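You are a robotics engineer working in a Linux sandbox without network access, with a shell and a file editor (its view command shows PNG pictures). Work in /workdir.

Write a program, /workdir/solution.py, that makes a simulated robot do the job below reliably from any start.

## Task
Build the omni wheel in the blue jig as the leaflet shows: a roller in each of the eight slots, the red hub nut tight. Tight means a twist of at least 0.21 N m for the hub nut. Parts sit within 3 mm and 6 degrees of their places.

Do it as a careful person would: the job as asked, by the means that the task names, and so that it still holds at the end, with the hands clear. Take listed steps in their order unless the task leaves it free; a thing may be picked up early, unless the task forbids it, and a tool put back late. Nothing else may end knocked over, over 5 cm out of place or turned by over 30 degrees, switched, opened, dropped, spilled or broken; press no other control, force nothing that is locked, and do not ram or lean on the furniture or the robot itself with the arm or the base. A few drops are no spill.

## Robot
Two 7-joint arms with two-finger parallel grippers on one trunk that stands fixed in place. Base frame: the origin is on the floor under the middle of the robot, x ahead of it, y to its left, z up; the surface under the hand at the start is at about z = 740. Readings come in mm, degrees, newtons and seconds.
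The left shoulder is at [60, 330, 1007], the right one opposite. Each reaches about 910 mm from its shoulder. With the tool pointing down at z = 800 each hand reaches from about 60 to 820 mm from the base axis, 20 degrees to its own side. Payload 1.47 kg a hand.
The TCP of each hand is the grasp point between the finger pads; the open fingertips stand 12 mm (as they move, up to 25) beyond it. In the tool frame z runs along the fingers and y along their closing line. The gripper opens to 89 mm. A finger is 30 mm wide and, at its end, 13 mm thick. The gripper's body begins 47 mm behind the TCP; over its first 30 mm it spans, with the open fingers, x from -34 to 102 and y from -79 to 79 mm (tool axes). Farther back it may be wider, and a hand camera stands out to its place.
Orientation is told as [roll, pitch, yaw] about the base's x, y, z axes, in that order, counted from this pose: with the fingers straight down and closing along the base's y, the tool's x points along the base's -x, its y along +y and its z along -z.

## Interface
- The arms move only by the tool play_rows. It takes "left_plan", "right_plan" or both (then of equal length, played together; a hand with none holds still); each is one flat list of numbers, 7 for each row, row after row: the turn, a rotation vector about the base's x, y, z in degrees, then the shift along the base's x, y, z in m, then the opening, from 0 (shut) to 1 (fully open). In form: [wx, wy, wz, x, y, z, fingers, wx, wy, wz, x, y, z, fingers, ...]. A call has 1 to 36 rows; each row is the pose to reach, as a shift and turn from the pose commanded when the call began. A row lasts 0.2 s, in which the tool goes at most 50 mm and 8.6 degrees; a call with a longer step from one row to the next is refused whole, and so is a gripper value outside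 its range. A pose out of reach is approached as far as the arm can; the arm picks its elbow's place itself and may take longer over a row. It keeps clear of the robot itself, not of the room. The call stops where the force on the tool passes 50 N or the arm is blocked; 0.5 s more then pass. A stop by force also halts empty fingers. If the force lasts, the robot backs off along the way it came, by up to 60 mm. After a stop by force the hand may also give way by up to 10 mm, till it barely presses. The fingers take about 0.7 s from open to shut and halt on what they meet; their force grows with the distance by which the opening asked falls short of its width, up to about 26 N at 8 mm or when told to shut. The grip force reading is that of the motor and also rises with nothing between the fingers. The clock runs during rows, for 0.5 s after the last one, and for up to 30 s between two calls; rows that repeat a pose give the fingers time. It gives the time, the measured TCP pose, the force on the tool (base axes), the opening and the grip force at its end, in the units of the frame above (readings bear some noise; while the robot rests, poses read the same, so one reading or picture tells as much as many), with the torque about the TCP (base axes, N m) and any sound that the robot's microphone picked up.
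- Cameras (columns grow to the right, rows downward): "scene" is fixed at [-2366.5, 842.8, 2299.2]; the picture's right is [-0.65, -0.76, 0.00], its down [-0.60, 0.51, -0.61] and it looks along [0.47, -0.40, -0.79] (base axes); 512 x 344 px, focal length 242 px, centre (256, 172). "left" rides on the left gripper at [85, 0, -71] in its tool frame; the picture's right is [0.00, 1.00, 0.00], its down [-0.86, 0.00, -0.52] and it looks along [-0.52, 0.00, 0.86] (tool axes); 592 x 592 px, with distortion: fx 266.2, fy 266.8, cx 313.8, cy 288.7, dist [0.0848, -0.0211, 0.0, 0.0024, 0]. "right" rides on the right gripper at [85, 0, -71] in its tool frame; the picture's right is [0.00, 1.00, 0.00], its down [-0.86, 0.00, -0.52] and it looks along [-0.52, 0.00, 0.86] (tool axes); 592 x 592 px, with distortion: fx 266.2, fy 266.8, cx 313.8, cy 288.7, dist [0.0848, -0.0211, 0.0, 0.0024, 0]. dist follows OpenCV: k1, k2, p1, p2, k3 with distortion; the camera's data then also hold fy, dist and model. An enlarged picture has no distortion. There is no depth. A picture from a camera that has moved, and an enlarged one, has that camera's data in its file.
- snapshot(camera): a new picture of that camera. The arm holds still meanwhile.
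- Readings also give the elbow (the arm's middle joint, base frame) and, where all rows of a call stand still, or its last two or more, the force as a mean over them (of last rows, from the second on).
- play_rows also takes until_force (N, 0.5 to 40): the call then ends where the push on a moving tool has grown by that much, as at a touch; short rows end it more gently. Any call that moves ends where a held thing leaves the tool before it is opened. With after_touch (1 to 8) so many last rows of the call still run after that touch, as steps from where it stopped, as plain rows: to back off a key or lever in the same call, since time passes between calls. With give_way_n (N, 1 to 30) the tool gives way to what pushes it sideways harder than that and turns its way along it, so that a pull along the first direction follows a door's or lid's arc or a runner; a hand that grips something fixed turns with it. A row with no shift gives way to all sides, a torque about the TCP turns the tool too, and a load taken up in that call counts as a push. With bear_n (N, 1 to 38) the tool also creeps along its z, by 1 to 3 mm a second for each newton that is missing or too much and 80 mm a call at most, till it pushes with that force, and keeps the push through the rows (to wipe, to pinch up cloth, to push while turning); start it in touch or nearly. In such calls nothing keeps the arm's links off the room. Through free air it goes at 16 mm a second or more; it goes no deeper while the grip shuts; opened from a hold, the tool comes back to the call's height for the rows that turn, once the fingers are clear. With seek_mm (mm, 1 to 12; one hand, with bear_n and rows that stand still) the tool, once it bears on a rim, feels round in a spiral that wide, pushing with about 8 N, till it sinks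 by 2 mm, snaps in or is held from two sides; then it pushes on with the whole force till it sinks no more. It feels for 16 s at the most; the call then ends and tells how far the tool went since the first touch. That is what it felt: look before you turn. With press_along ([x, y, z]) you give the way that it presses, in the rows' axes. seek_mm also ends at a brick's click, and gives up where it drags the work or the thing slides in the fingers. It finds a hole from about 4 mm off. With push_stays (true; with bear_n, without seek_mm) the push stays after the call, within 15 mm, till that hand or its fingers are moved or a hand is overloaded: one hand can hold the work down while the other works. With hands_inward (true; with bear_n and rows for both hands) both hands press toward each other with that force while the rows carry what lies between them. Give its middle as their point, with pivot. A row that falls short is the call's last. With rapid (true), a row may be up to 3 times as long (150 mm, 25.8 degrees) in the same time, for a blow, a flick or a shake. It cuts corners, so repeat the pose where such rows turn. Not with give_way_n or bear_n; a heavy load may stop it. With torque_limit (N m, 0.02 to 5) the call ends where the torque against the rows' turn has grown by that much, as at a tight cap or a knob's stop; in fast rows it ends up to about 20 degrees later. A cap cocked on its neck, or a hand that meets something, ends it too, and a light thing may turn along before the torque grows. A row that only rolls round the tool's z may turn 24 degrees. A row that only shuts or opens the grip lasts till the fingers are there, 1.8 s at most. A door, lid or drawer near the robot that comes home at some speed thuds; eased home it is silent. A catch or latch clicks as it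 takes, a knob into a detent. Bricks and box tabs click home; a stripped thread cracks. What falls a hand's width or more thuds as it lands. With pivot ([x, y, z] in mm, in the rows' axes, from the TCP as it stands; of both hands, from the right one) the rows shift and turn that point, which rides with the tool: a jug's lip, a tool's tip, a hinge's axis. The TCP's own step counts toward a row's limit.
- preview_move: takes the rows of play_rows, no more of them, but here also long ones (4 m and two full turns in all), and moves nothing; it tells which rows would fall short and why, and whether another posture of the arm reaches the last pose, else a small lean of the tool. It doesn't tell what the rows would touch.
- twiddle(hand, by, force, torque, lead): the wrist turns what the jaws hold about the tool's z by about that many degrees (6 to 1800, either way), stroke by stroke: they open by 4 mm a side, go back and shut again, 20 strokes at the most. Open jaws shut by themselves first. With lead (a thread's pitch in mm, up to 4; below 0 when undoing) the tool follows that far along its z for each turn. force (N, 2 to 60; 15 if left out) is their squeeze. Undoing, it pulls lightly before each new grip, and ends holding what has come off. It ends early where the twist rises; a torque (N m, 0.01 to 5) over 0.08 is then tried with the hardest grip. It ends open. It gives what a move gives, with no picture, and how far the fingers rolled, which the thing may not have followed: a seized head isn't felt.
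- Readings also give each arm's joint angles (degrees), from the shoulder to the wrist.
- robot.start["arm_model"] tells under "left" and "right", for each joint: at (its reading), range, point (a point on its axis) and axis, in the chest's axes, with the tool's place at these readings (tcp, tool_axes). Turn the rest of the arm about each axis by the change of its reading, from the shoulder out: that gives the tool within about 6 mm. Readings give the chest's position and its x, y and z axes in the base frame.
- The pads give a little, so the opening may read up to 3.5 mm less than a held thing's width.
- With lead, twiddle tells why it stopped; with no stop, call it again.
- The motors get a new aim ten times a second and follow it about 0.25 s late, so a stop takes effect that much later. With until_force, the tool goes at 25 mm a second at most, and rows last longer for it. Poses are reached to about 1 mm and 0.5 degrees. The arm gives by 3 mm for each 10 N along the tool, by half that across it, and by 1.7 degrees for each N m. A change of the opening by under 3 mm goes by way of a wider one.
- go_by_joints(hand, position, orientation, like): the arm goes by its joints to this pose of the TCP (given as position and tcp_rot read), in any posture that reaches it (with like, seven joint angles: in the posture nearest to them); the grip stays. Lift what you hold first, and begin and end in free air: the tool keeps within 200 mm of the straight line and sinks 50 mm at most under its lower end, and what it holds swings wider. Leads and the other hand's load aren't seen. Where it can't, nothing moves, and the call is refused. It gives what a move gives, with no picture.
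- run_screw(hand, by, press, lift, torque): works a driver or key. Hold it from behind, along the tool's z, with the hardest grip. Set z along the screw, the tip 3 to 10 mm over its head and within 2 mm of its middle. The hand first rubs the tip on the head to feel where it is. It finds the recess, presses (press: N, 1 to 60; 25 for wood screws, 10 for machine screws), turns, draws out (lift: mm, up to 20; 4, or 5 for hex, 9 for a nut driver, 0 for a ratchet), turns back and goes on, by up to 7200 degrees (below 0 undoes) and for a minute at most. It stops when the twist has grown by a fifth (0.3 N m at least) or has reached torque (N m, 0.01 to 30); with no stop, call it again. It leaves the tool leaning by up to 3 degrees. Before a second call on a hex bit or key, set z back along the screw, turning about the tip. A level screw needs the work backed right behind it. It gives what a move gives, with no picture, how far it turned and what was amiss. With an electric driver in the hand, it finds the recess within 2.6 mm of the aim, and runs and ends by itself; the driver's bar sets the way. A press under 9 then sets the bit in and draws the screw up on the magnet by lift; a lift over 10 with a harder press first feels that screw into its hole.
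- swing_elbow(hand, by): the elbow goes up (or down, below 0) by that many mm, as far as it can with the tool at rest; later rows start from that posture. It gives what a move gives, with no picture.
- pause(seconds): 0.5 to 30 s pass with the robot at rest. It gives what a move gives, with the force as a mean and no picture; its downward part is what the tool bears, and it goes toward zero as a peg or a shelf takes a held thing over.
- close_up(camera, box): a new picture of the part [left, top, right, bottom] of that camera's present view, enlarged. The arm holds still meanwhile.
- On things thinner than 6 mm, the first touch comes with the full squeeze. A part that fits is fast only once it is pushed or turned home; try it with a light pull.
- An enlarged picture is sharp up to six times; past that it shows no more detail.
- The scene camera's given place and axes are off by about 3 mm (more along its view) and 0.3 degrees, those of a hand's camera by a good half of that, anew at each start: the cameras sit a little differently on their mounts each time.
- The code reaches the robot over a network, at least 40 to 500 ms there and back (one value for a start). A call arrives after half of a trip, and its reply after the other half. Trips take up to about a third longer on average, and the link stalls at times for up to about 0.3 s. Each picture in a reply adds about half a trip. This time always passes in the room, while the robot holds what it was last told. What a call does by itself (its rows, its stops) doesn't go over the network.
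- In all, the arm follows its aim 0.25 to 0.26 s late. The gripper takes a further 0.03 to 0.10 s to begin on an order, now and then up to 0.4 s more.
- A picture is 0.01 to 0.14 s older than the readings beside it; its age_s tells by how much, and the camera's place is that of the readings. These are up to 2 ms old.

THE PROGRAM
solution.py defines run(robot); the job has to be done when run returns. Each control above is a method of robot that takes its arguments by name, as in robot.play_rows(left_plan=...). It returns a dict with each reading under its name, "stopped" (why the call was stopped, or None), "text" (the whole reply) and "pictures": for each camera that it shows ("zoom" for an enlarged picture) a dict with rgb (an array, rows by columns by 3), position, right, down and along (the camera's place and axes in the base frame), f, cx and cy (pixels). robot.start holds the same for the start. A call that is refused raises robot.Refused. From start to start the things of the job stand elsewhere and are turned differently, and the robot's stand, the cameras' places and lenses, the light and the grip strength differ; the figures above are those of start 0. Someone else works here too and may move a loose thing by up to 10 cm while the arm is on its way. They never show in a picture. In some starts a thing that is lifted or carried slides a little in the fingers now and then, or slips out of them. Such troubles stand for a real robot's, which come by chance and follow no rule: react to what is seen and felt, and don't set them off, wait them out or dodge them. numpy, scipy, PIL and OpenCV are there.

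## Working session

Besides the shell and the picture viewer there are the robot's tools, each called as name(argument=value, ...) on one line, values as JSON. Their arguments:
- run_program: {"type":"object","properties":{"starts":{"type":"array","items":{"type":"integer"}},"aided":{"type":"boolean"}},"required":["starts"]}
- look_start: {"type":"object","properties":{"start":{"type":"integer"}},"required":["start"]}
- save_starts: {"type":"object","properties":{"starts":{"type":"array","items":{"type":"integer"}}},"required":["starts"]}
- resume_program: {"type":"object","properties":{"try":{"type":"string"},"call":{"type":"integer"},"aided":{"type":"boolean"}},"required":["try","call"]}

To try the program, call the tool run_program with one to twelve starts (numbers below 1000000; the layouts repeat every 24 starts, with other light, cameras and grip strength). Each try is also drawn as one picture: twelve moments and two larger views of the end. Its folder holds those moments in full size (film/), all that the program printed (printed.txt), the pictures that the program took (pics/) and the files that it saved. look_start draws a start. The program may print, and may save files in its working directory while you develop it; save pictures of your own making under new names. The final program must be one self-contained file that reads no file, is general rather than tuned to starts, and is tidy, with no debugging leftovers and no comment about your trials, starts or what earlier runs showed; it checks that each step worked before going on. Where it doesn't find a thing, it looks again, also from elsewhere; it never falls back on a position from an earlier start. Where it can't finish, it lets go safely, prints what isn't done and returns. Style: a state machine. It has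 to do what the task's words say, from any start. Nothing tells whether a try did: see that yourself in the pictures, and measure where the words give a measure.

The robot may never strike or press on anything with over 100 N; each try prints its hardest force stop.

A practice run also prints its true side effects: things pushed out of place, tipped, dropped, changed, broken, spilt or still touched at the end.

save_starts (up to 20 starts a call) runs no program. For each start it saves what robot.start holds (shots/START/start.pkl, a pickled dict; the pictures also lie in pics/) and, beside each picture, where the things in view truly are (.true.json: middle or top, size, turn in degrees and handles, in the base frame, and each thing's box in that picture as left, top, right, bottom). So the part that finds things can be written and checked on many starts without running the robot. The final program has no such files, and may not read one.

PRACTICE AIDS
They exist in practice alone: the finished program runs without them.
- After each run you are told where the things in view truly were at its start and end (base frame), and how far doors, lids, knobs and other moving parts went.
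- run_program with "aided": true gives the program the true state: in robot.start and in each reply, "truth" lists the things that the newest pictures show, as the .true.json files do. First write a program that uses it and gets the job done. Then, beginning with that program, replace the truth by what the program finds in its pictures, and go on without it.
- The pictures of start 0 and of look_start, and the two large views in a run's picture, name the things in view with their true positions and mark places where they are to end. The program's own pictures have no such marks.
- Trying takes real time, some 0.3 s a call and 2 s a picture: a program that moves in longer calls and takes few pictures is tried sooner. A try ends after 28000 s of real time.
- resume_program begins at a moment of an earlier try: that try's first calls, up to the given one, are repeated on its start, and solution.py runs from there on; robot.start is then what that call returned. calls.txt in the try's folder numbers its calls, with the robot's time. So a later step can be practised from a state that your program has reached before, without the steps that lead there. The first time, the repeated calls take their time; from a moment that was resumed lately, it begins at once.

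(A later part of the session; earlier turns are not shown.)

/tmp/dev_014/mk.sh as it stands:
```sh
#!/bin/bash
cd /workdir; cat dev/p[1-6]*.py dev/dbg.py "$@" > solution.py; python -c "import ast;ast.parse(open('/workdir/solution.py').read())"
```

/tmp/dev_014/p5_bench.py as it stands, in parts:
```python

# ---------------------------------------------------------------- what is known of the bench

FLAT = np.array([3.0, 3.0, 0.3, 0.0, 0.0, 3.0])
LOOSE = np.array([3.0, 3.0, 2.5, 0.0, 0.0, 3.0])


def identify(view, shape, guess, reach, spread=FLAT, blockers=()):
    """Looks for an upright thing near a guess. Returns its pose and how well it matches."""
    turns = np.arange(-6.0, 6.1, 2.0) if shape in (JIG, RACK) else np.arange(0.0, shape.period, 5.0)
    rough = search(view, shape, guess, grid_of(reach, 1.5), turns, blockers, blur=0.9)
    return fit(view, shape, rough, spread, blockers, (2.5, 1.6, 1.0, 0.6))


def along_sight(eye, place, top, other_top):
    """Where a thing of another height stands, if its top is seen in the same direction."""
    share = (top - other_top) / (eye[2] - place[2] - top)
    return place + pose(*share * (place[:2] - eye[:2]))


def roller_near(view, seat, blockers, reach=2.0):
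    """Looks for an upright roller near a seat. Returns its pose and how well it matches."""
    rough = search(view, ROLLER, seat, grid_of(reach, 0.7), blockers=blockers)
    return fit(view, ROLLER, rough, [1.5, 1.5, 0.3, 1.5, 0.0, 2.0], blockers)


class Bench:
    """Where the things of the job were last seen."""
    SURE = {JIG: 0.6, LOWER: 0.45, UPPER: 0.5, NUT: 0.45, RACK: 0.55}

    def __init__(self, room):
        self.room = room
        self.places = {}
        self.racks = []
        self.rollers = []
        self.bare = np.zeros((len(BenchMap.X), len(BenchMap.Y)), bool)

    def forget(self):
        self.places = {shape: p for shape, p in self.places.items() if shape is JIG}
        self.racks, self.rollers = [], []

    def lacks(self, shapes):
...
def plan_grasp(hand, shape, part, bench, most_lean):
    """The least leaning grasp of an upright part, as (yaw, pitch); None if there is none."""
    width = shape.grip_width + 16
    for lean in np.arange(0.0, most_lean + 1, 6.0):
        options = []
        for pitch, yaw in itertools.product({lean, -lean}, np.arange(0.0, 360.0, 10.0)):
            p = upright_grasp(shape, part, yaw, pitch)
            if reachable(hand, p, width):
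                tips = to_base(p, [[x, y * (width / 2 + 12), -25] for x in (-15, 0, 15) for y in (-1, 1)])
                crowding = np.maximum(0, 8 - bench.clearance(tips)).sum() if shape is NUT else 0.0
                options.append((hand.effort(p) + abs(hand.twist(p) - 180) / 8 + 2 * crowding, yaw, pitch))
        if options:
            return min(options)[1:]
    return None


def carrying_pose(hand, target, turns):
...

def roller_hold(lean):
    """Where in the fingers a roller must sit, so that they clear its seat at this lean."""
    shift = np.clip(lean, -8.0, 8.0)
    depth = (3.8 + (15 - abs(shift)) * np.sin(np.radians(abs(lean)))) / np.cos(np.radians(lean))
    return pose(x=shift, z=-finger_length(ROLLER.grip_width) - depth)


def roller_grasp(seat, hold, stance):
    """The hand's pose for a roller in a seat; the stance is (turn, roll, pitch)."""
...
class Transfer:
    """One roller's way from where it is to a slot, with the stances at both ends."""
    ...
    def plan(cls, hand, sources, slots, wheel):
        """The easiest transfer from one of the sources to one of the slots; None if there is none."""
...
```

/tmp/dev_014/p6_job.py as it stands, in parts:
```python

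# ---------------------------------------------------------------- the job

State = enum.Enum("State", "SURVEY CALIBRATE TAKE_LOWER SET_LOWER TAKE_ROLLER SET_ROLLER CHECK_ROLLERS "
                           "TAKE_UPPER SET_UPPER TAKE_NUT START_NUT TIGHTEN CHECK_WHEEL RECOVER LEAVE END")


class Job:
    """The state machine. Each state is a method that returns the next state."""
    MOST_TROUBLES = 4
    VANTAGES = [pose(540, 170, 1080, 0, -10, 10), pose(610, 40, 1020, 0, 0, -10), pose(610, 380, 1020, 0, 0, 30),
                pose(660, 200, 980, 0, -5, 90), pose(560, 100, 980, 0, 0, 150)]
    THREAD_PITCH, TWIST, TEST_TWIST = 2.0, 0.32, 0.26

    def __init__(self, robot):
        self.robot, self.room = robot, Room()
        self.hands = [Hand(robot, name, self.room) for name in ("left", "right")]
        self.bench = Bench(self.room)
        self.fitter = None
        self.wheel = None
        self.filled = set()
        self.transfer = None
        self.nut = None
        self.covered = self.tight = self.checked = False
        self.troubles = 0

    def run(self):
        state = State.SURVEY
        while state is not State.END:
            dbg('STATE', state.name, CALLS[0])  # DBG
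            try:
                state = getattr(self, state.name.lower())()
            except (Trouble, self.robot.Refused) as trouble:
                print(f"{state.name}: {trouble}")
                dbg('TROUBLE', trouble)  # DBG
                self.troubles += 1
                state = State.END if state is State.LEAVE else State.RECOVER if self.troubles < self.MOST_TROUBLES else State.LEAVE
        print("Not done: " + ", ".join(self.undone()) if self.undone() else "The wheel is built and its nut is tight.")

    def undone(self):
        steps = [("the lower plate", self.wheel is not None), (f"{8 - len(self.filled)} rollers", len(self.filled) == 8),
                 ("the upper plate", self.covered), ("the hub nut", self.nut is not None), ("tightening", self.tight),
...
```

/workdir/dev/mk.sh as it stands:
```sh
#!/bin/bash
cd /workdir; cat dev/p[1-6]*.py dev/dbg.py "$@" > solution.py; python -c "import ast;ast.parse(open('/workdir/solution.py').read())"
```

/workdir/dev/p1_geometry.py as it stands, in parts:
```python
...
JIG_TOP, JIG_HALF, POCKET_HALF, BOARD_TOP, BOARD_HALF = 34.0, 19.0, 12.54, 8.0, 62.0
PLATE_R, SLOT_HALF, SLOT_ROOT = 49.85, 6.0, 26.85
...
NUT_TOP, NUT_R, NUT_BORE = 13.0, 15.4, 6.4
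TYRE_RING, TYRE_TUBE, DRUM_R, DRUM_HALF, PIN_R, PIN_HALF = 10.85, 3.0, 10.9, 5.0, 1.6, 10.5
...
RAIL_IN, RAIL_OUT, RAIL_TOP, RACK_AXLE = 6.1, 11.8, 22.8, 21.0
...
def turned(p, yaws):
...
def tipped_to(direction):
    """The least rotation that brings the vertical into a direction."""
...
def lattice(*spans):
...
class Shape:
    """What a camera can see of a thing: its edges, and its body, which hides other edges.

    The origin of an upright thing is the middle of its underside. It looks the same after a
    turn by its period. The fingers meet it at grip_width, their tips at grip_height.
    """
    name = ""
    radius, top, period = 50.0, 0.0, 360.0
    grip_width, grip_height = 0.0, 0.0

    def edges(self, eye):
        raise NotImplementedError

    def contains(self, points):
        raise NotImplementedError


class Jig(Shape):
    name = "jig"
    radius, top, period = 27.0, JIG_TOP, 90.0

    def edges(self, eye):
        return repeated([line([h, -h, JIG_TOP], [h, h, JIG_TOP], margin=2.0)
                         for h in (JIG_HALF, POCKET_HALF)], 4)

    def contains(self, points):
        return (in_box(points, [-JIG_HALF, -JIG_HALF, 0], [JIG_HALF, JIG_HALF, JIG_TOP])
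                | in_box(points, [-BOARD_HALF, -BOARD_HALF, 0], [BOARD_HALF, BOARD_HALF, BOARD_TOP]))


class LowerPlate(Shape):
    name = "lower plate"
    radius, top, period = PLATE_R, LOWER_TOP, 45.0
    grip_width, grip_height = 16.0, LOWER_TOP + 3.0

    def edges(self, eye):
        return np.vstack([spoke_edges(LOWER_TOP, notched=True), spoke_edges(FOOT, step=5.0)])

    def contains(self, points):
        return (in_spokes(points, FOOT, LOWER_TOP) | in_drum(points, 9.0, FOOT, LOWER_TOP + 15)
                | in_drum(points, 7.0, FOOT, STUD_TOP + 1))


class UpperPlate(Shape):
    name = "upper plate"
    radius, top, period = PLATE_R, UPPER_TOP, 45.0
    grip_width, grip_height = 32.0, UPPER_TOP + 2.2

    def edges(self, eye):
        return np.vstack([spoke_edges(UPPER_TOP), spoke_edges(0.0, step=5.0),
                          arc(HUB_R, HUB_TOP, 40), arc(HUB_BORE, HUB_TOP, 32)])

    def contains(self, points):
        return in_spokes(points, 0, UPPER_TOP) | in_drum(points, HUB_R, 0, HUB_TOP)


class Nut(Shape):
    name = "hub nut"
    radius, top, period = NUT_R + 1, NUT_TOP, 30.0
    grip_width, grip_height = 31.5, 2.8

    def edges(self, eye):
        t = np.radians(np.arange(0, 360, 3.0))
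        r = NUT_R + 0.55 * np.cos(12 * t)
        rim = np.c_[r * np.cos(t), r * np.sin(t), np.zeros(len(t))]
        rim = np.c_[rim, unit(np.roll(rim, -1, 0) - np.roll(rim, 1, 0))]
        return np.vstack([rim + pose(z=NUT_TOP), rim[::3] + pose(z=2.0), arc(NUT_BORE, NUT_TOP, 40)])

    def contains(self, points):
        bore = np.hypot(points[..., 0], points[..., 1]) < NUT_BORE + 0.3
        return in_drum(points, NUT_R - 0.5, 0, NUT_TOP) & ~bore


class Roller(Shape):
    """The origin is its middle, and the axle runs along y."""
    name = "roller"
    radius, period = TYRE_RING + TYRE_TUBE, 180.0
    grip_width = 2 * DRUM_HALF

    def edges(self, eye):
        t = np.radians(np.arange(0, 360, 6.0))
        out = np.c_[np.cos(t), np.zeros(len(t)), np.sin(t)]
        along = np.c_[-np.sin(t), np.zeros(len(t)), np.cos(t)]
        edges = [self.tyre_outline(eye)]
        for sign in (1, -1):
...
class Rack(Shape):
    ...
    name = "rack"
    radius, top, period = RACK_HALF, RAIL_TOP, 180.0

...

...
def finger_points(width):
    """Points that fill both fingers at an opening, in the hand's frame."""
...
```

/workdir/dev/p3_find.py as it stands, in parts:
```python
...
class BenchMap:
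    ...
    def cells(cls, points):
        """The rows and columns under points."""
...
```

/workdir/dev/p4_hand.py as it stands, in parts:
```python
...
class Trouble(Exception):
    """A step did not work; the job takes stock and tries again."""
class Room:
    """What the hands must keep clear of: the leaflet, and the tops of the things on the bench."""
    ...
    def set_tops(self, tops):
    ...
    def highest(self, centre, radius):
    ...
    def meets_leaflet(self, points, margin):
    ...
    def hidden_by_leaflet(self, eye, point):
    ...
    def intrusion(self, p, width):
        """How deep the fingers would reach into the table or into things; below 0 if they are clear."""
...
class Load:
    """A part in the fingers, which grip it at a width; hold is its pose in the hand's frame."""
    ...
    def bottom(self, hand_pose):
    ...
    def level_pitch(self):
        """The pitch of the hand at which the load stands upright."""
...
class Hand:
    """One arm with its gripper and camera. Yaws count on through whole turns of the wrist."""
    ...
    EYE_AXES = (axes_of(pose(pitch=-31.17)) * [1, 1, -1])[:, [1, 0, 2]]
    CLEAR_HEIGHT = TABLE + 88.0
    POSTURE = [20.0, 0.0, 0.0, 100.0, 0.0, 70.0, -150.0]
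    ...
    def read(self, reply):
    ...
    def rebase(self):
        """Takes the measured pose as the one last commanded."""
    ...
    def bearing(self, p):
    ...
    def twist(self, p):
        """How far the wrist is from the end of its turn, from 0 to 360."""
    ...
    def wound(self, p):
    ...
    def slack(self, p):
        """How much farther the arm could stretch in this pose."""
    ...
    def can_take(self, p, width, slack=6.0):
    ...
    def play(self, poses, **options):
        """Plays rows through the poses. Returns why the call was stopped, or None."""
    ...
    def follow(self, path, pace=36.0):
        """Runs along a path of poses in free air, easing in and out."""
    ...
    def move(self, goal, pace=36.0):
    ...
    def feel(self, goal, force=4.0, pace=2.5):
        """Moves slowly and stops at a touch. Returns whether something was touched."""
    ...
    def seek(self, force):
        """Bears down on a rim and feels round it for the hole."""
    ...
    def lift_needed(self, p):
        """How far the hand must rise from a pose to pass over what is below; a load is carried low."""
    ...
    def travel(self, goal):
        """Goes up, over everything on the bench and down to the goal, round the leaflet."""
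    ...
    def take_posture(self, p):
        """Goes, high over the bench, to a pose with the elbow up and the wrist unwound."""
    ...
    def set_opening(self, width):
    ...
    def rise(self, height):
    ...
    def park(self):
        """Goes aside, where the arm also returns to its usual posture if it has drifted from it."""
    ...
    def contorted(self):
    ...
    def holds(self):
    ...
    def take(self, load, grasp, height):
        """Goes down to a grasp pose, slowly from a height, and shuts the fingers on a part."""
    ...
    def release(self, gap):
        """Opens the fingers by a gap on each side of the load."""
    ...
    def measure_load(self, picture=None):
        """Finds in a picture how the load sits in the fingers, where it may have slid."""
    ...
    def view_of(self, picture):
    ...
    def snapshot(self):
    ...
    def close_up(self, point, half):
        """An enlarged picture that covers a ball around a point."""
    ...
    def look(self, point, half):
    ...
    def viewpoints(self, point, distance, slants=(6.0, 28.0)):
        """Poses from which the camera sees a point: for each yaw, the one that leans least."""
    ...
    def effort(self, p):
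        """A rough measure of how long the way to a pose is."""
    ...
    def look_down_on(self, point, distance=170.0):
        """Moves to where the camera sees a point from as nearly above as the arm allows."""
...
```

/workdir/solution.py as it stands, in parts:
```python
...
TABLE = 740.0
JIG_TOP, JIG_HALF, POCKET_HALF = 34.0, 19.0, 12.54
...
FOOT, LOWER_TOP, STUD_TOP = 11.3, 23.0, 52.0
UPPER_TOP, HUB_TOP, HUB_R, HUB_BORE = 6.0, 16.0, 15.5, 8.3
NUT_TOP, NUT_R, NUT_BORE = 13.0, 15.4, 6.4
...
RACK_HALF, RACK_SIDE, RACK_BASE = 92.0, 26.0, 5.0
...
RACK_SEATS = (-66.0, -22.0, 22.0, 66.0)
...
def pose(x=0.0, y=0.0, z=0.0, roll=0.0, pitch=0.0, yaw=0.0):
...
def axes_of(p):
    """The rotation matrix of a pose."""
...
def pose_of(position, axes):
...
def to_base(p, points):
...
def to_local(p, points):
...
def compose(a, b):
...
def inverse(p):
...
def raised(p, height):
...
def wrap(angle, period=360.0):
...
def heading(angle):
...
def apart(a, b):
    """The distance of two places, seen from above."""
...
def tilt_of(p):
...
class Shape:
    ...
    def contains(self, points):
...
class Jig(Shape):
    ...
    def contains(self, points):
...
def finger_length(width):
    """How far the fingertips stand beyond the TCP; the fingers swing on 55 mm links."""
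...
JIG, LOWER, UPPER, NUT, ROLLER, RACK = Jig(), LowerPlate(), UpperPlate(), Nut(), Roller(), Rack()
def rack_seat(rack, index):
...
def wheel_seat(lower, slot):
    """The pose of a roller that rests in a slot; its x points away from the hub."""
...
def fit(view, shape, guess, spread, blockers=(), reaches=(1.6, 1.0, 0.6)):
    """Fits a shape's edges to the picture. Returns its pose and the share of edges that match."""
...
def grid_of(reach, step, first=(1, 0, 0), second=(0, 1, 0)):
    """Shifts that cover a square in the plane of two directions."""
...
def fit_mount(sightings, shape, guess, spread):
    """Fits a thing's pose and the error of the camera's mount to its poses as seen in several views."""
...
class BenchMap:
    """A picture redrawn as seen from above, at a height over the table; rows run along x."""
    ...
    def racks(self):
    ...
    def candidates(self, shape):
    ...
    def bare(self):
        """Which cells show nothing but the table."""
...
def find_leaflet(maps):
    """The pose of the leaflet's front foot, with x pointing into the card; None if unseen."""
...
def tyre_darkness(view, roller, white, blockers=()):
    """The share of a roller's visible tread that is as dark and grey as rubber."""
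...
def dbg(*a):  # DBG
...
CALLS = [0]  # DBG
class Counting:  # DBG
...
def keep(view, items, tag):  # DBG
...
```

```bash
cd /workdir; python - <<'EOF'
f='dev/p5_bench.py'
s=open(f).read()
tail=s[s.index("def roller_hold(lean):"):]
head='''
# ---------------------------------------------------------------- what is known of the bench

FLAT = np.array([3.0, 3.0, 0.3, 0.0, 0.0, 3.0])
LOOSE = np.array([3.0, 3.0, 2.5, 0.0, 0.0, 3.0])
FREE = np.array([3.0, 3.0, 3.0, 3.0, 3.0, 3.0])


def identify(view, shape, guess, reach, spread=FLAT, blockers=()):
    """Looks for an upright thing near a guess. Returns its pose and how well it matches."""
    turns = np.arange(-6.0, 6.1, 2.0) if shape in (JIG, RACK) else np.arange(0.0, shape.period, 5.0)
    rough = search(view, shape, turned(guess, turns), grid_of(reach, 1.5), blockers, blur=0.9)
    return fit(view, shape, rough, spread, blockers, (2.5, 1.6, 1.0, 0.6))


def along_sight(eye, place, top, other_top):
    """Where a thing of another height stands, if its top is seen in the same direction."""
    share = (top - other_top) / (eye[2] - place[2] - top)
    return place + pose(*share * (place[:2] - eye[:2]))


def roller_near(view, seat, blockers, reach=2.0):
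    """Looks for an upright roller near a seat. Returns its pose and how well it matches."""
    rough = search(view, ROLLER, [seat], grid_of(reach, 0.7), blockers)
    return fit(view, ROLLER, rough, [1.5, 1.5, 0.3, 1.5, 0.0, 2.0], blockers)


def lies_flat(part):
    return part[2] < TABLE + 3 and tilt_of(part) < 3


class Bench:
    """Where the things of the job were last seen.

    wheel, cover and nut are the poses of the lower plate, the upper plate and the nut once they
    are built in; until then they are among the loose parts. Rollers are those that stand ready
    to be taken, strays those that lie otherwise.
    """
    SURE = {JIG: 0.6, LOWER: 0.45, UPPER: 0.5, NUT: 0.45, RACK: 0.55}

    def __init__(self, room):
        self.room = room
        self.jig = self.wheel = self.cover = self.nut = None
        self.filled = set()
        self.forget()

    def forget(self):
        self.loose, self.racks, self.rollers, self.strays = {}, [], [], []
        self.bare = np.zeros(BenchMap.GRID.shape[:2], bool)

    def seated_rollers(self):
        return [(ROLLER, wheel_seat(self.wheel, slot)) for slot in self.filled]

    def things(self):
        known = [(JIG, self.jig), (LOWER, self.wheel), (UPPER, self.cover), (NUT, self.nut), *self.loose.items()]
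        known += [(RACK, p) for p in self.racks] + [(ROLLER, p) for p in self.rollers + self.strays]
        return [(shape, p) for shape, p in known if p is not None] + self.seated_rollers()

    def around(self, place, least=0.0):
        """The things that may hide what lies at a place."""
        return [(shape, p) for shape, p in self.things() if least <= apart(p, place) < shape.radius + 60
                or apart(p, place) < least and shape is not ROLLER]

    def needed(self):
        """The part that is to be built in next."""
        if self.wheel is None:
            return LOWER
        if self.cover is None:
            return ROLLER if len(self.filled) < 8 else UPPER
        return NUT if self.nut is None else None

    def lacks(self, shape):
        return {JIG: self.jig is None,
                RACK: len(self.racks) < 2 and len(self.filled) < 8,
                ROLLER: len(self.filled) + len(self.rollers) + len(self.strays) < 8,
                LOWER: self.wheel is None, UPPER: self.cover is None, NUT: self.nut is None,
                None: False}[shape] and shape not in self.loose

    def taken(self, place):
        """Whether a thing that is already known lies there."""
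        offsets = [np.abs(to_local(rack, place[:3])[:2]) for rack in self.racks]
        return (any(np.all(offset < [RACK_HALF + 10, RACK_SIDE + 5]) for offset in offsets)
                or any(apart(place, p) < 25 for shape, p in self.things() if shape is not ROLLER))

    def scan(self, hand, view):
        """Checks, each in a close-up, what might be one of the lacking things in a wide view."""
        chart = BenchMap(view, 10.0)
        self.bare |= chart.bare()
        for kinds in ((JIG,), (RACK,), (LOWER, UPPER), (NUT,)):
            for guess in chart.candidates(kinds[0]) if any(map(self.lacks, kinds)) else ():
                slant = np.degrees(np.arctan2(apart(guess, view.eye), view.eye[2] - TABLE))
                if (not any(map(self.lacks, kinds)) or guess[0] > 920 or slant > 52 or self.taken(guess)
                        or self.room.hidden_by_leaflet(view.eye, guess)):
                    continue
                close = hand.look(raised(guess, kinds[0].top), kinds[0].radius + 18)
                fits = [(shape, *identify(close, shape, along_sight(view.eye, guess, kinds[0].top, shape.top),
                                          12.0, LOOSE)) for shape in kinds]
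                shape, found, quality = max(fits, key=lambda f: f[2] * (abs(f[1][2] - TABLE) < 7))
                dbg('scan', hand.name, shape.name, guess[:2], found, [round(f[2], 2) for f in fits])  # DBG
                keep(close, [(shape, found)], 'scan')  # DBG
                if quality > self.SURE[shape] and abs(found[2] - TABLE) < 7 and self.lacks(shape):
                    self.note(shape, found, close, chart.white)
        self.chart_tops()

    def note(self, shape, found, view, white):
        place = np.r_[found[:2], TABLE, found[3:]]
        if shape is JIG:
            self.jig = place
        elif shape is not RACK:
            self.loose[shape] = place
        else:
            self.racks.append(place)
            self.rollers += [rack_seat(place, index) for index in range(len(RACK_SEATS))
                             if tyre_darkness(view, rack_seat(found, index), white, [(RACK, found)]) > 0.5]

    def lift(self, shape):
        """Notes that a loose part has left its place."""
        place = self.loose.pop(shape)
        self.bare |= np.linalg.norm(BenchMap.GRID[..., :2] - place[:2], axis=-1) < shape.radius + 10
        self.chart_tops()

    def chart_tops(self):
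        """Tells the room how high things stand; what is neither known nor bare counts as tall."""
        if self.jig is None:
            return
        tops = np.full(self.bare.shape, TABLE)
        for shape, p in self.things():
            window = BenchMap.window(p, 1.2 * max(shape.radius, BOARD_HALF * (shape is JIG)))
            levels = np.arange(TABLE + 0.4, p[2] + shape.top + (16 if lies_flat(p) or shape is ROLLER else 55), 1.0)
            levels = np.arange(TABLE + 0.4, p[2] + STUD_TOP + 5, 1.0) if shape is LOWER else levels
            columns = BenchMap.GRID[window][:, :, None] + lattice([0], [0], levels)
            inside = shape.contains(to_local(p, columns))
            tops[window] = np.maximum(tops[window], np.max(inside * (levels + 0.6), axis=-1))
        unknown = ~self.bare & ~maximum_filter(tops > TABLE, 7)
        unknown = cv2.morphologyEx(unknown.astype(np.uint8), cv2.MORPH_OPEN, np.ones((9, 9)))
        self.room.set_tops(np.where(maximum_filter(unknown, 5), np.maximum(tops, Room.UNKNOWN_TOP), tops))

    def free_spots(self, radius, near):
        """Places on bare table, the nearest first."""
        free = (self.room.tops <= TABLE).astype(np.uint8)
        clearance = cv2.distanceTransform(free, cv2.DIST_L2, 5) * BenchMap.STEP
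        spots = lattice(np.arange(540.0, 780.0, 12), np.arange(-480.0, 480.0, 12), [TABLE], [0], [0], [0])
        spots = spots[(clearance[BenchMap.cells(spots)] > radius) & ~self.room.meets_leaflet(spots[:, :3], radius)]
        return sorted(spots, key=lambda spot: apart(spot, near))


# ---------------------------------------------------------------- planning grasps

HOVER = 42.0
LEANS = np.arange(0.0, 37.0, 6.0)


def reachable(hand, p, width):
    return hand.can_take(p, width) and hand.can_take(raised(p, HOVER), width)


def upright_grasp(shape, part, yaw, pitch):
    """The hand's pose on a plate or the nut; a leaning hand has the part near its lower corner."""
    side = -1.0 if pitch < 0 else 1.0
    corner = side * (15.0 if pitch == 0 else 8.0) * heading(yaw) + [0, 0, shape.grip_height]
    facing = pose(pitch=pitch, yaw=yaw)
    facing[:3] = corner - to_base(facing, [15.0 * side, 0, -finger_length(shape.grip_width)])
    return compose(pose_of(part[:3], tipped_to(axes_of(part)[:, 2])), facing)


def plan_grasp(hands, shape, part, leans, target=None):
    """The least leaning grasp of a plate or the nut, as (hand, yaw, pitch); None if there is none.

    With a target, the hand must be able to set the part there, with some freedom to turn it.
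    """
    width = shape.grip_width + 16
    for lean in leans:
        options = []
        for hand, pitch in itertools.product(hands, sorted({lean, -lean})):
            if target is not None and sum(reachable(hand, upright_grasp(shape, target, yaw, pitch), width)
                                          for yaw in np.arange(0.0, 360.0, 15.0)) < 7:
                continue
            for yaw in np.arange(0.0, 360.0, 10.0):
                p = upright_grasp(shape, part, yaw, pitch)
                if reachable(hand, p, width):
                    crowding = max(0.0, hand.room.intrusion(p, width + 3)) if shape is NUT else 0.0
                    cost = hand.effort(p) + abs(hand.twist(p) - 180) / 8 + tilt_of(p) + 20 * crowding
                    options += [(cost, hand, yaw, pitch)] if crowding < 3 else []
        if options:
            return min(options, key=lambda option: option[0])[1:]
    return None


def handiest(hand, poses):
    """Of the poses that a hand can take with its load, the most convenient; None if there is none."""
    poses = [p for p in poses if reachable(hand, p, hand.load.width + 12)]
    return min(poses, key=lambda p: hand.effort(p) + abs(hand.twist(p) - 180) / 6, default=None)


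def resting_pose(hand, spot, pitch):
    """The hand's pose, at a pitch, that sets its load down on a spot; None if there is none."""
    load, poses = hand.load, []
    for yaw in np.arange(0.0, 360.0, 15.0):
        p = pose(pitch=pitch, yaw=yaw)
        p[:2] = spot[:2] - compose(p, load.hold)[:2]
        p[2] = TABLE - min(load.bottom(p), to_base(p, finger_points(load.width))[:, 2].min() - 0.5)
        along_edge = load.shape is not ROLLER or abs(axes_of(compose(p, load.hold))[1, 1]) < 0.45
        poses += [p] if along_edge else []
    return handiest(hand, poses)


'''
open(f,'w').write(head+tail.replace("\n        return None", "\n        return None\n",1) if not tail.endswith("\n") else head+tail)

open('dev/p6_job.py','w').write('''
# ---------------------------------------------------------------- the job

State = enum.Enum("State", "SURVEY CALIBRATE INSPECT SEARCH TIDY RESCUE TAKE_LOWER SET_LOWER TAKE_ROLLER SET_ROLLER "
                           "TAKE_UPPER SET_UPPER TAKE_NUT START_NUT TIGHTEN LOOSEN CHECK_NUT RECOVER LEAVE END")


class Job:
    """The state machine. Each state is a method that returns the next state."""
    MOST_TROUBLES = 4
    VANTAGES = [pose(540, 170, 1080, 0, -10, 10), pose(610, 40, 1020, 0, 0, -10), pose(610, 380, 1020, 0, 0, 30),
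                pose(660, 200, 980, 0, -5, 90), pose(560, 100, 980, 0, 0, 150)]
    THREAD_PITCH, TWIST, TEST_TWIST = 1.75, 0.32, 0.26

    def __init__(self, robot):
        self.robot, self.room = robot, Room()
        self.hands = [Hand(robot, name, self.room) for name in ("left", "right")]
        self.bench = Bench(self.room)
        self.hand = self.hands[0]
        self.transfer = self.lost_at = None
        self.inspected = self.tight = False
        self.troubles = 0

    def run(self):
        state = State.SURVEY
        while state is not State.END:
            dbg('STATE', state.name, CALLS[0])  # DBG
            try:
                self.bench.chart_tops()
                state = getattr(self, state.name.lower())()
            except (Trouble, self.robot.Refused) as trouble:
                print(f"{state.name}: {trouble}")
                dbg('TROUBLE', trouble)  # DBG
                self.troubles += 1
                state = State.END if self.troubles > self.MOST_TROUBLES + 3 else State.RECOVER
        undone = self.undone()
        print("Not done: " + ", ".join(undone) if undone else "The wheel is built and its nut is tight.")

    def undone(self):
        bench = self.bench
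        steps = [("the lower plate", bench.wheel is not None),
                 (f"{8 - len(bench.filled)} of the rollers", len(bench.filled) == 8),
                 ("the upper plate", bench.cover is not None), ("the hub nut", bench.nut is not None),
                 ("tightening the nut", self.tight)]
        return [name for name, done in steps if not done]

    def next_step(self):
        bench, shape = self.bench, self.bench.needed()
        if any(hand.jig is None for hand in self.hands):
            return State.CALIBRATE
        if shape is not ROLLER and bench.lacks(shape):
            return State.SEARCH
        if shape in bench.loose and not lies_flat(bench.loose[shape]):
            return State.TIDY
        if bench.wheel is not None and not self.inspected:
            return State.INSPECT
        if shape is ROLLER:
            return State.RESCUE if bench.strays else State.SEARCH if bench.lacks(ROLLER) else State.TAKE_ROLLER
        return {LOWER: State.TAKE_LOWER, UPPER: State.TAKE_UPPER, NUT: State.TAKE_NUT,
                None: State.LEAVE if self.tight else State.TIGHTEN}[shape]

    def use(self, hand):
        """Clears the bench for one hand."""
        for other in self.hands:
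            if other is not hand or hand.contorted():
                other.park()
        self.hand = hand
        return hand

    def nearest_hand(self, place):
        return max(self.hands, key=lambda hand: hand.slack(pose(*place[:2], TABLE + 80)) + 8 * (hand is self.hand))

    # ---- looking round

    def look_round(self):
        """Yields wide views of the bench from one place after another, each with its hand."""
        for vantage, hand in itertools.product(self.VANTAGES[1:], self.hands):
            self.use(hand).opening = Hand.OPEN
            hand.travel(vantage * [1, hand.side, 1, 1, 1, hand.side])
            yield hand, hand.snapshot()

    def survey(self):
        bench = self.bench
        for hand in self.hands:
            vantage = self.VANTAGES[0] * [1, hand.side, 1, 1, 1, hand.side]
            hand.opening = Hand.OPEN
            hand.take_posture(vantage) if hand.jig is None else hand.travel(vantage)
        views = [hand.snapshot() for hand in self.hands]
        leaflet = find_leaflet([BenchMap(view, 1.0) for view in views])
        self.room.leaflet = self.room.leaflet if leaflet is None else leaflet
        dbg('leaflet', leaflet)  # DBG
        bench.forget()
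        self.inspected = False
        for hand, view in zip(self.hands, views):
            bench.scan(hand, view)
        more = self.look_round()
        while bench.lacks(JIG) or bench.lacks(RACK):
            sight = next(more, None)
            if sight is None:
                raise Trouble("the jig is not found" if bench.lacks(JIG) else "a rack is not found")
            bench.scan(*sight)
        return self.next_step()

    def calibrate(self):
        """Each hand looks at the jig from several sides, to learn how its camera is mounted."""
        jig = self.bench.jig
        hand = self.use(min((hand for hand in self.hands if hand.jig is None), key=lambda h: h.slack(raised(jig, 80))))
        top = raised(jig, JIG_TOP)
        options = hand.viewpoints(top, 175.0) or hand.viewpoints(top, 260.0)
        sightings = []
        for k in np.linspace(0, len(options) - 1, 4).astype(int) if options else ():
            hand.travel(options[k])
            view = hand.look(top, 36.0)
            found, quality = identify(view, JIG, jig, 9.0, LOOSE)
            if quality > Bench.SURE[JIG]:
                sightings.append((view, found))
        if len(sightings) < 3:
            raise Trouble(f"the {hand.name} camera does not make out the jig")
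        found, mount, quality = fit_mount(sightings, JIG, jig, [5, 5, 0.05, 0, 0, 3])
        dbg('calibrate', hand.name, found, mount, quality)  # DBG
        if quality < 0.6:
            raise Trouble(f"the {hand.name} camera's views of the jig disagree")
        hand.jig, hand.mount, self.bench.jig = found, mount, found
        return self.next_step()

    def measure_wheel(self, view, spread=FLAT):
        """Fits the lower plate in the jig, where it has some play."""
        bench, rollers = self.bench, self.bench.seated_rollers()
        guess = np.r_[bench.wheel[:2], TABLE + JIG_TOP - FOOT, 0, 0, bench.wheel[5]]
        guess = search(view, LOWER, turned(guess, np.arange(-4.5, 4.6, 1.5)), grid_of(2.0, 1.0), rollers)
        found, quality = fit(view, LOWER, guess, spread, rollers)
        dbg('wheel', self.hand.name, found, round(quality, 2))  # DBG
        keep(view, [(LOWER, found)], 'wheel')  # DBG
        if quality < 0.4 or abs(found[2] - guess[2]) > 3.0 or tilt_of(found) > 3.0:
            raise Trouble("the lower plate is not seen seated in the jig")
        bench.wheel = found

    def roller_seated(self, view, slot):
        seat = wheel_seat(self.bench.wheel, slot)
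        found, quality = roller_near(view, seat, self.bench.around(seat, 5.0))
        dbg('seated', slot, to_local(seat, found[:3]), wrap(found[3:] - seat[3:]), round(quality, 2))  # DBG
        keep(view, [(ROLLER, found)], f'seated{slot}')  # DBG
        return quality > 0.55 and apart(found, seat) < 2.2

    def measure_cover(self, view):
        """Whether the upper plate lies on the lower one, slot over slot."""
        bench, target = self.bench, raised(self.bench.wheel, LOWER_TOP)
        rollers = bench.seated_rollers()
        guess = search(view, UPPER, turned(target, np.arange(-4.5, 4.6, 1.5)), grid_of(2.0, 1.0), rollers)
        found, quality = fit(view, UPPER, guess, FREE, rollers)
        dbg('cover', found, target, round(quality, 2))  # DBG
        keep(view, [(UPPER, found)], 'cover')  # DBG
        if quality < 0.45 or abs(found[2] - target[2]) > 2.0 or tilt_of(found) > 2.5:
            return False
        bench.wheel[:2], bench.cover = found[:2], found
        return True

    def inspect(self):
        """Looks at what is built so far."""
        bench, top = self.bench, raised(self.bench.wheel, LOWER_TOP)
        hand = self.use(self.nearest_hand(top))
        hand.opening = 60.0
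        hand.look_down_on(top)
        view = hand.look(top, 62.0)
        if bench.cover is None:
            self.measure_wheel(view)
            bench.filled = {slot for slot in range(8) if self.roller_seated(view, slot)}
        elif not self.measure_cover(view) and bench.nut is None:
            bench.cover = None
            raise Trouble("the upper plate has left its place")
        self.inspected = True
        return self.next_step()

    def search(self):
        shape = self.bench.needed()
        for hand, view in self.look_round():
            self.bench.scan(hand, view)
            if not self.bench.lacks(shape):
                return self.next_step()
        raise Trouble(f"the {shape.name} is not found")

    # ---- plates and nut

    def pick(self, shape, hand, yaw, pitch):
        """Picks up a plate or the nut, after a last look from just above it."""
        part = self.bench.loose[shape]
        self.use(hand).opening = shape.grip_width + 16
        hand.travel(raised(upright_grasp(shape, part, yaw, pitch), HOVER))
        view = hand.look(to_base(part, [0, 0, shape.top]), shape.radius + 12)
        found, quality = identify(view, shape, part, 7.0) if lies_flat(part) else fit(view, shape, part, FREE)
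        dbg('pick', shape.name, part, found, round(quality, 2))  # DBG
        keep(view, [(shape, found)], 'pick')  # DBG
        if quality < Bench.SURE[shape]:
            raise Trouble(f"the {shape.name} is not where it was")
        grasp = upright_grasp(shape, found, yaw, pitch)
        load = Load(shape, compose(inverse(grasp), found), shape.grip_width)
        hand.take(load, grasp, max(14.0, shape.top + 10 - shape.grip_height))
        hand.rise(15.0)
        self.bench.lift(shape)

    def put_down(self):
        """Sets the load on bare table, as upright as can be and where it is easy to take again."""
        hand, shape = self.hand, self.hand.load.shape
        takers = [h for h in self.hands if h.slack(raised(self.bench.jig, 110)) > 0] or self.hands
        spots = [spot for spot in self.bench.free_spots(max(shape.radius + 6, 42.0), hand.pose)
                 if max(h.slack(raised(spot, 110)) for h in takers) > 20]
        level = np.clip(hand.load.level_pitch(), -LEANS[-1], LEANS[-1])
        goals = (resting_pose(hand, spot, pitch) for pitch in (level, level / 2, 0.0, level + 12, level - 12)
                 for spot in spots)
        goal = next((goal for goal in goals if goal is not None), None)
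        if goal is None:
            raise Trouble(f"there is no room to set down the {shape.name}")
        hand.travel(raised(goal, 30.0))
        hand.feel(raised(goal, -8.0), 2.5, 3.0)
        place = compose(hand.pose, hand.load.hold)
        hand.release(6.0)
        hand.rise(HOVER)
        return place

    def tidy(self):
        """Moves the next part to where it lies flat and within easy reach."""
        shape = self.bench.needed()
        grasp = plan_grasp(self.hands, shape, self.bench.loose[shape], LEANS)
        if grasp is None:
            raise Trouble(f"the {shape.name} is out of reach")
        self.pick(shape, *grasp)
        self.hand.measure_load()
        place = self.put_down()
        self.bench.loose[shape] = pose(*place[:2], TABLE, yaw=place[5])
        return self.next_step()

    def fetch(self, shape, target, leans):
        """Picks up a part with a hand that can bring it to a target. Returns whether there was one."""
        grasp = plan_grasp(self.hands, shape, self.bench.loose[shape], leans, target)
        dbg('fetch', shape.name, grasp and (grasp[0].name, *grasp[1:]))  # DBG
        if grasp is not None:
            self.pick(shape, *grasp)
        return grasp is not None

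    def lower_onto(self, target, turns, hover, entry, play, force):
        """Brings the load down on a target, turned by one of the turns. Returns whether it got there."""
        hand = self.hand

        def goal():
            best = handiest(hand, [compose(p, inverse(hand.load.hold)) for p in turned(target, turns)])
            if best is None:
                raise Trouble(f"the {hand.name} hand cannot bring the {hand.load.shape.name} to its place")
            return best

        hand.travel(raised(goal(), hover))
        hand.measure_load()
        end = goal()
        hand.travel(raised(end, hover)) if apart(hand.aim, end) + abs(wrap(hand.aim[5] - end[5])) > 4 else None
        hand.move(raised(end, entry + 5), 12.0)
        hand.feel(raised(end, -2.5), force, 2.0)
        if hand.pose[2] - end[2] > play and hand.holds():
            hand.seek(6.0)
        dbg('lowered', compose(hand.pose, hand.load.hold), 'target', target, hand.force)  # DBG
        return hand.pose[2] - end[2] < play and hand.holds()

    def take_lower(self):
        return State.SET_LOWER if self.fetch(LOWER, raised(self.bench.jig, JIG_TOP - FOOT), LEANS) else State.TIDY

    def set_lower(self):
        """The square foot under the plate cannot be seen, so both ways that it may stand are tried."""
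        hand = self.hand
        target = raised(hand.jig, JIG_TOP - FOOT)
        turns = np.arange(0.0, 360.0, 90.0)
        if not any(self.lower_onto(target, turns + 45.0 * attempt, 35.0, FOOT, 3.0, 4.0) for attempt in range(6)):
            raise Trouble("the lower plate's foot does not enter the jig")
        self.bench.wheel = compose(hand.pose, hand.load.hold)
        hand.release(8.0)
        hand.rise(55.0)
        try:
            self.measure_wheel(hand.look(raised(self.bench.wheel, LOWER_TOP), 60.0), FREE)
        except Trouble:
            self.bench.wheel = None
            raise
        self.inspected = True
        return self.next_step()

    # ---- rollers

    def plan_transfer(self):
        """A roller's way to an empty slot; where one hand cannot go all the way, the other takes over."""
        bench = self.bench
        empty = [slot for slot in range(8) if slot not in bench.filled]
        hands = sorted(self.hands, key=lambda hand: -min(hand.slack(raised(p, 30)) for p in bench.rollers))
        for hand in hands:
            transfer = Transfer.plan(hand, bench.rollers, empty, bench.wheel)
            if transfer:
                return transfer
        refillable = [slot for slot in bench.filled if Transfer.plan(hands[0], bench.rollers, [slot], bench.wheel)]
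        transfer = Transfer.plan(hands[1], [wheel_seat(bench.wheel, slot) for slot in refillable], empty, bench.wheel)
        if transfer is None:
            raise Trouble("no hand can bring a roller to an empty slot")
        return transfer

    def take_roller(self):
        bench = self.bench
        transfer = self.transfer = self.plan_transfer()
        hand, source = self.use(transfer.hand), transfer.source
        dbg('transfer', hand.name, source, transfer.slot, transfer.hold, transfer.taking, transfer.setting)  # DBG
        hand.opening = ROLLER.grip_width + 9
        hand.travel(raised(roller_grasp(source, transfer.hold, transfer.taking), HOVER))
        view = hand.look(source, 30.0)
        found, quality = roller_near(view, source, bench.around(source, 5.0), 5.0)
        dbg('roller', source, found, round(quality, 2))  # DBG
        keep(view, [(ROLLER, found)], 'roller')  # DBG
        if quality < 0.55:
            raise Trouble("the roller is not where it was")
        bench.rollers = [p for p in bench.rollers if apart(p, source) > 10]
        bench.filled = {slot for slot in bench.filled if apart(wheel_seat(bench.wheel, slot), source) > 10}
        grasp = roller_grasp(found, transfer.hold, transfer.taking)
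        hand.take(Load(ROLLER, transfer.hold, ROLLER.grip_width), grasp, 14.0)
        hand.load.hold *= [1, 0, 1, 0, 0, 0]
        hand.move(raised(hand.aim, 18.0), 8.0)
        return State.SET_ROLLER

    def set_roller(self):
        bench, transfer, hand = self.bench, self.transfer, self.hand

        def seat():
            return wheel_seat(bench.wheel, transfer.slot)

        def goal():
            return roller_grasp(seat(), hand.load.hold, transfer.setting)

        for _ in range(3):
            hand.travel(raised(goal(), 26.0))
            picture = hand.close_up(seat(), 55.0)
            hand.measure_load(picture)
            self.measure_wheel(hand.view_of(picture))
            hand.move(raised(goal(), 18.0), 8.0)
            hand.feel(raised(goal(), -0.7), 4.0, 2.0)
            dbg('set', to_local(seat(), to_base(hand.pose, hand.load.hold[:3])), hand.force)  # DBG
            if hand.pose[2] - goal()[2] < 1.8:
                break
        else:
            raise Trouble("the roller does not go down into its slot")
        hand.release(2.5)
        hand.rise(HOVER)
        if not self.roller_seated(hand.look(seat(), 30.0), transfer.slot):
            raise Trouble("the roller is not seen seated in its slot")
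        bench.filled.add(transfer.slot)
        self.inspected = len(bench.filled) < 8
        return self.next_step()

    # ---- closing the wheel

    def take_upper(self):
        return State.SET_UPPER if self.fetch(UPPER, raised(self.bench.wheel, LOWER_TOP), LEANS) else State.TIDY

    def set_upper(self):
        hand, target = self.hand, raised(self.bench.wheel, LOWER_TOP)
        turns, entry = np.arange(0.0, 360.0, 45.0), STUD_TOP - LOWER_TOP
        if not any(self.lower_onto(target, turns, entry + 9, entry, 1.8, 6.0) for _ in range(3)):
            raise Trouble("the upper plate does not go down on the rollers")
        hand.release(4.0)
        hand.rise(55.0)
        if not self.measure_cover(hand.look(raised(target, UPPER_TOP), 60.0)):
            raise Trouble("the upper plate is not seen lying on the lower one")
        return self.next_step()

    def take_nut(self):
        return State.START_NUT if self.fetch(NUT, raised(self.bench.wheel, STUD_TOP), [0.0]) else State.TIDY

    def start_nut(self):
        hand, target = self.hand, raised(self.bench.wheel, STUD_TOP - 2.3)
        if not any(self.lower_onto(target, np.arange(0.0, 360.0, 10.0), 12.0, 3.0, 1.4, 3.0) for _ in range(3)):
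            raise Trouble("the hub nut does not go onto the stud")
        self.bench.nut = compose(hand.pose, hand.load.hold)
        self.turn_nut(360.0, self.THREAD_PITCH, self.TWIST)
        return State.TIGHTEN

    def turn_nut(self, angle, lead, twist):
        """Turns the nut, down for angles above 0. Returns whether it met that twist."""
        hand = self.hand
        hand.load = None
        hand.read(self.robot.twiddle(hand=hand.name, by=angle, lead=lead, torque=twist))
        hand.rebase()
        dbg('twiddle', hand.pose, hand.width, hand.reply['text'].split('\\n')[-4:])  # DBG
        hand.opening = NUT.grip_width + 16
        return "torque" in (hand.reply["stopped"] or "")

    def measure_nut(self):
        """Finds the nut on the stud. Returns the gap between it and the hub."""
        bench = self.bench
        view = self.hand.look(raised(bench.nut, NUT_TOP), 30.0)
        seated = pose(*bench.wheel[:2], bench.wheel[2] + LOWER_TOP + HUB_TOP)
        shifts = lattice([-1, 0, 1], [-1, 0, 1], np.arange(-1.0, 15.0, 0.7))
        guess = search(view, NUT, turned(seated, np.arange(0.0, 30.0, 5.0)), shifts)
        found, quality = fit(view, NUT, guess, [0.6, 0.6, 2.0, 1.0, 1.0, 5.0])
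        dbg('nut', found, round(quality, 2), 'gap', round(found[2] - seated[2], 2))  # DBG
        keep(view, [(NUT, found)], 'nut')  # DBG
        if quality < 0.4:
            bench.nut = None
            raise Trouble("the hub nut is not seen on the stud")
        bench.nut = found
        return found[2] - seated[2]

    def reach_for_nut(self):
        """Puts the open fingers round the nut, with the wrist in the middle of its turn. Returns the gap."""
        nut = self.bench.nut
        hand = self.use(self.nearest_hand(nut))
        hand.opening = NUT.grip_width + 16
        yaw = hand.bearing(nut) + 180 * hand.side
        if apart(hand.pose, nut) > 10:
            hand.travel(raised(upright_grasp(NUT, nut * [1, 1, 1, 0, 0, 1], yaw, 0.0), 20.0))
        gap = self.measure_nut()
        nut = self.bench.nut * [1, 1, 1, 0, 0, 1]
        grasp = hand.wound(upright_grasp(NUT, nut, yaw + wrap(nut[5] - yaw, NUT.period), 0.0))
        hand.follow(np.array([hand.aim, np.r_[grasp[:2], max(grasp[2], hand.aim[2]), grasp[3:]], grasp]))
        return gap

    def tighten(self):
        gaps = []
        for _ in range(9):
            gaps.append(self.reach_for_nut())
            if len(gaps) > 2 and gaps[-3] - gaps[-1] < 1.0 and gaps[-1] > 2.0:
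                print("The hub nut does not go down its thread.")
                return State.LOOSEN
            if self.turn_nut(720.0, self.THREAD_PITCH, self.TWIST):
                return State.CHECK_NUT
        raise Trouble("the hub nut does not get tight")

    def check_nut(self):
        """The nut must lie on the hub and stand a test twist."""
        if self.reach_for_nut() > 2.0:
            print("The hub nut binds before it reaches the hub.")
            return State.LOOSEN
        hand = self.hand
        hand.set_opening(0.0)
        stopped = hand.play(np.linspace(hand.aim, hand.aim - pose(yaw=20.0), 31)[1:], torque_limit=self.TEST_TWIST)
        self.tight = "torque" in (stopped or "")
        hand.set_opening(NUT.grip_width + 16)
        hand.rise(40.0 if self.tight else 1.0)
        return self.next_step()

    def loosen(self):
        """Takes the nut off again, for a new start."""
        for _ in range(5):
            self.reach_for_nut()
            self.turn_nut(-720.0, -self.THREAD_PITCH, 2 * self.TWIST)
            hand = self.hand
            if hand.width < NUT.grip_width + 2:
                hand.opening = 0.0
                hold = pose(z=-finger_length(NUT.grip_width) - NUT.grip_height)
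                hand.load, self.bench.nut = Load(NUT, hold, NUT.grip_width), None
                hand.rise(12.0)
                raise Trouble("the hub nut had to be taken off again")
        raise Trouble("the hub nut does not come off")

    # ---- after trouble, and at the end

    def recover(self):
        """Frees the hands, setting down what they hold, and takes stock."""
        hand = self.hand
        hand.read(self.robot.pause(seconds=1.0))
        hand.rebase()
        self.lost_at = hand.pose.copy()
        if hand.holds():
            hand.rise(max(0.0, hand.lift_needed(hand.aim)))
            self.put_down()
        else:
            hand.load = None
            if hand.width > 3:
                hand.set_opening(hand.width + 6)
            hand.rise(max(0.0, hand.lift_needed(hand.aim)))
        return State.SURVEY if self.troubles < self.MOST_TROUBLES else State.LEAVE

    def leave(self):
        for hand in sorted(self.hands, key=lambda hand: hand is self.hand):
            hand.park()
        return State.END


def run(robot):
    robot = Counting(robot)  # DBG
    Job(robot).run()
''')
EOF
sed -i 's/CLEAR_HEIGHT = TABLE + 88.0/CLEAR_HEIGHT = TABLE + 92.0/' dev/p4_hand.py; dev/mk.sh; python -m pyflakes solution.py 2>/dev/null | head; python - <<'EOF'
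exec(open('/workdir/dev/t.py').read())
import time
r=Room(); b=Bench(r); b.jig=pose(680,-50,740); b.wheel=pose(680,-50,762.7); b.filled={0,1,2}; b.racks=[pose(560,-200,740,0,0,-80)]; b.rollers=[rack_seat(b.racks[0],0)]; b.loose={UPPER:pose(600,200,740),NUT:pose(700,300,740)}; b.bare[:]=True
t=time.time(); b.chart_tops(); print(time.time()-t, r.tops.max(), r.highest(pose(680,-50),10), [r.tops[BenchMap.cells(np.array(p))] for p in ([722,-50],[650,-62],[625,-100],[560,-200],[600,200],[612,200],[712,300])])
EOF
```

```text
0.359234094619751 816.0 816.0 [np.float64(797.0), np.float64(786.0), np.float64(748.0), np.float64(745.0), np.float64(756.0), np.float64(756.0), np.float64(753.0)]
```

```bash
cd /workdir; cat > dev/ed.py <<'EOF'
import glob
def sub(a, b):
    hits = [f for f in sorted(glob.glob('/workdir/dev/p[1-9]_*.py')) if a in open(f).read()]
    assert len(hits) == 1 and open(hits[0]).read().count(a) == 1, (hits, a[:80])
    s = open(hits[0]).read(); open(hits[0], 'w').write(s.replace(a, b))
def span(a, b, new):
    hits = [f for f in sorted(glob.glob('/workdir/dev/p[1-9]_*.py')) if a in open(f).read()]
    assert len(hits) == 1 and open(hits[0]).read().count(a) == 1, (hits, a[:80])
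    s = open(hits[0]).read(); i = s.index(a); j = s.index(b, i + 1) if b else len(s)
    open(hits[0], 'w').write(s[:i] + new + s[j:])
EOF
python - <<'EOF'
import sys; sys.path.insert(0,'dev')
from ed import *
span("            window = BenchMap.window(p, 1.2 *", "            columns = BenchMap.GRID", '''            window = BenchMap.window(p, 1.2 * max(shape.radius, BOARD_HALF * (shape is JIG)))
            levels = np.arange(TABLE + 0.4, p[2] + shape.height + shape.radius * np.sin(np.radians(tilt_of(p))), 1.0)
''')
span("    def around(self, place, least=0.0):", "    def needed", '''    def around(self, place):
        """The things that may hide a roller at a place."""
        return [(shape, p) for shape, p in self.things() if 8.0 * (shape is ROLLER) <= apart(p, place) < shape.radius + 60]

''')
sub("bench.around(seat, 5.0)", "bench.around(seat)")
sub("bench.around(source, 5.0)", "bench.around(source)")
sub("radius, top, period = 50.0, 0.0, 360.0", "radius, top, height, period = 50.0, 0.0, 0.0, 360.0")
sub("radius, top, period = 27.0, JIG_TOP, 90.0", "radius, top, height, period = 27.0, JIG_TOP, JIG_TOP, 90.0")
sub("radius, top, period = PLATE_R, LOWER_TOP, 45.0", "radius, top, height, period = PLATE_R, LOWER_TOP, STUD_TOP, 45.0")
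sub("radius, top, period = PLATE_R, UPPER_TOP, 45.0", "radius, top, height, period = PLATE_R, UPPER_TOP, HUB_TOP, 45.0")
sub("radius, top, period = NUT_R + 1, NUT_TOP, 30.0", "radius, top, height, period = NUT_R + 1, NUT_TOP, NUT_TOP, 30.0")
sub("radius, period = TYRE_RING + TYRE_TUBE, 180.0", "radius = height = TYRE_RING + TYRE_TUBE\n    period = 180.0")
sub("radius, top, period = RACK_HALF, RAIL_TOP, 180.0", "radius, top, height, period = RACK_HALF, RAIL_TOP, RAIL_TOP, 180.0")
sub("""    The origin of an upright thing is the middle of its underside. It looks the same after a
    turn by its period. The fingers meet it at grip_width, their tips at grip_height.""", """    The origin of an upright thing is the middle of its underside; top is the height of its main
    face. It looks the same after a turn by its period. The fingers meet it at grip_width, with
    their tips at grip_height.""")
EOF
dev/mk.sh
```

```text
(no output)
```

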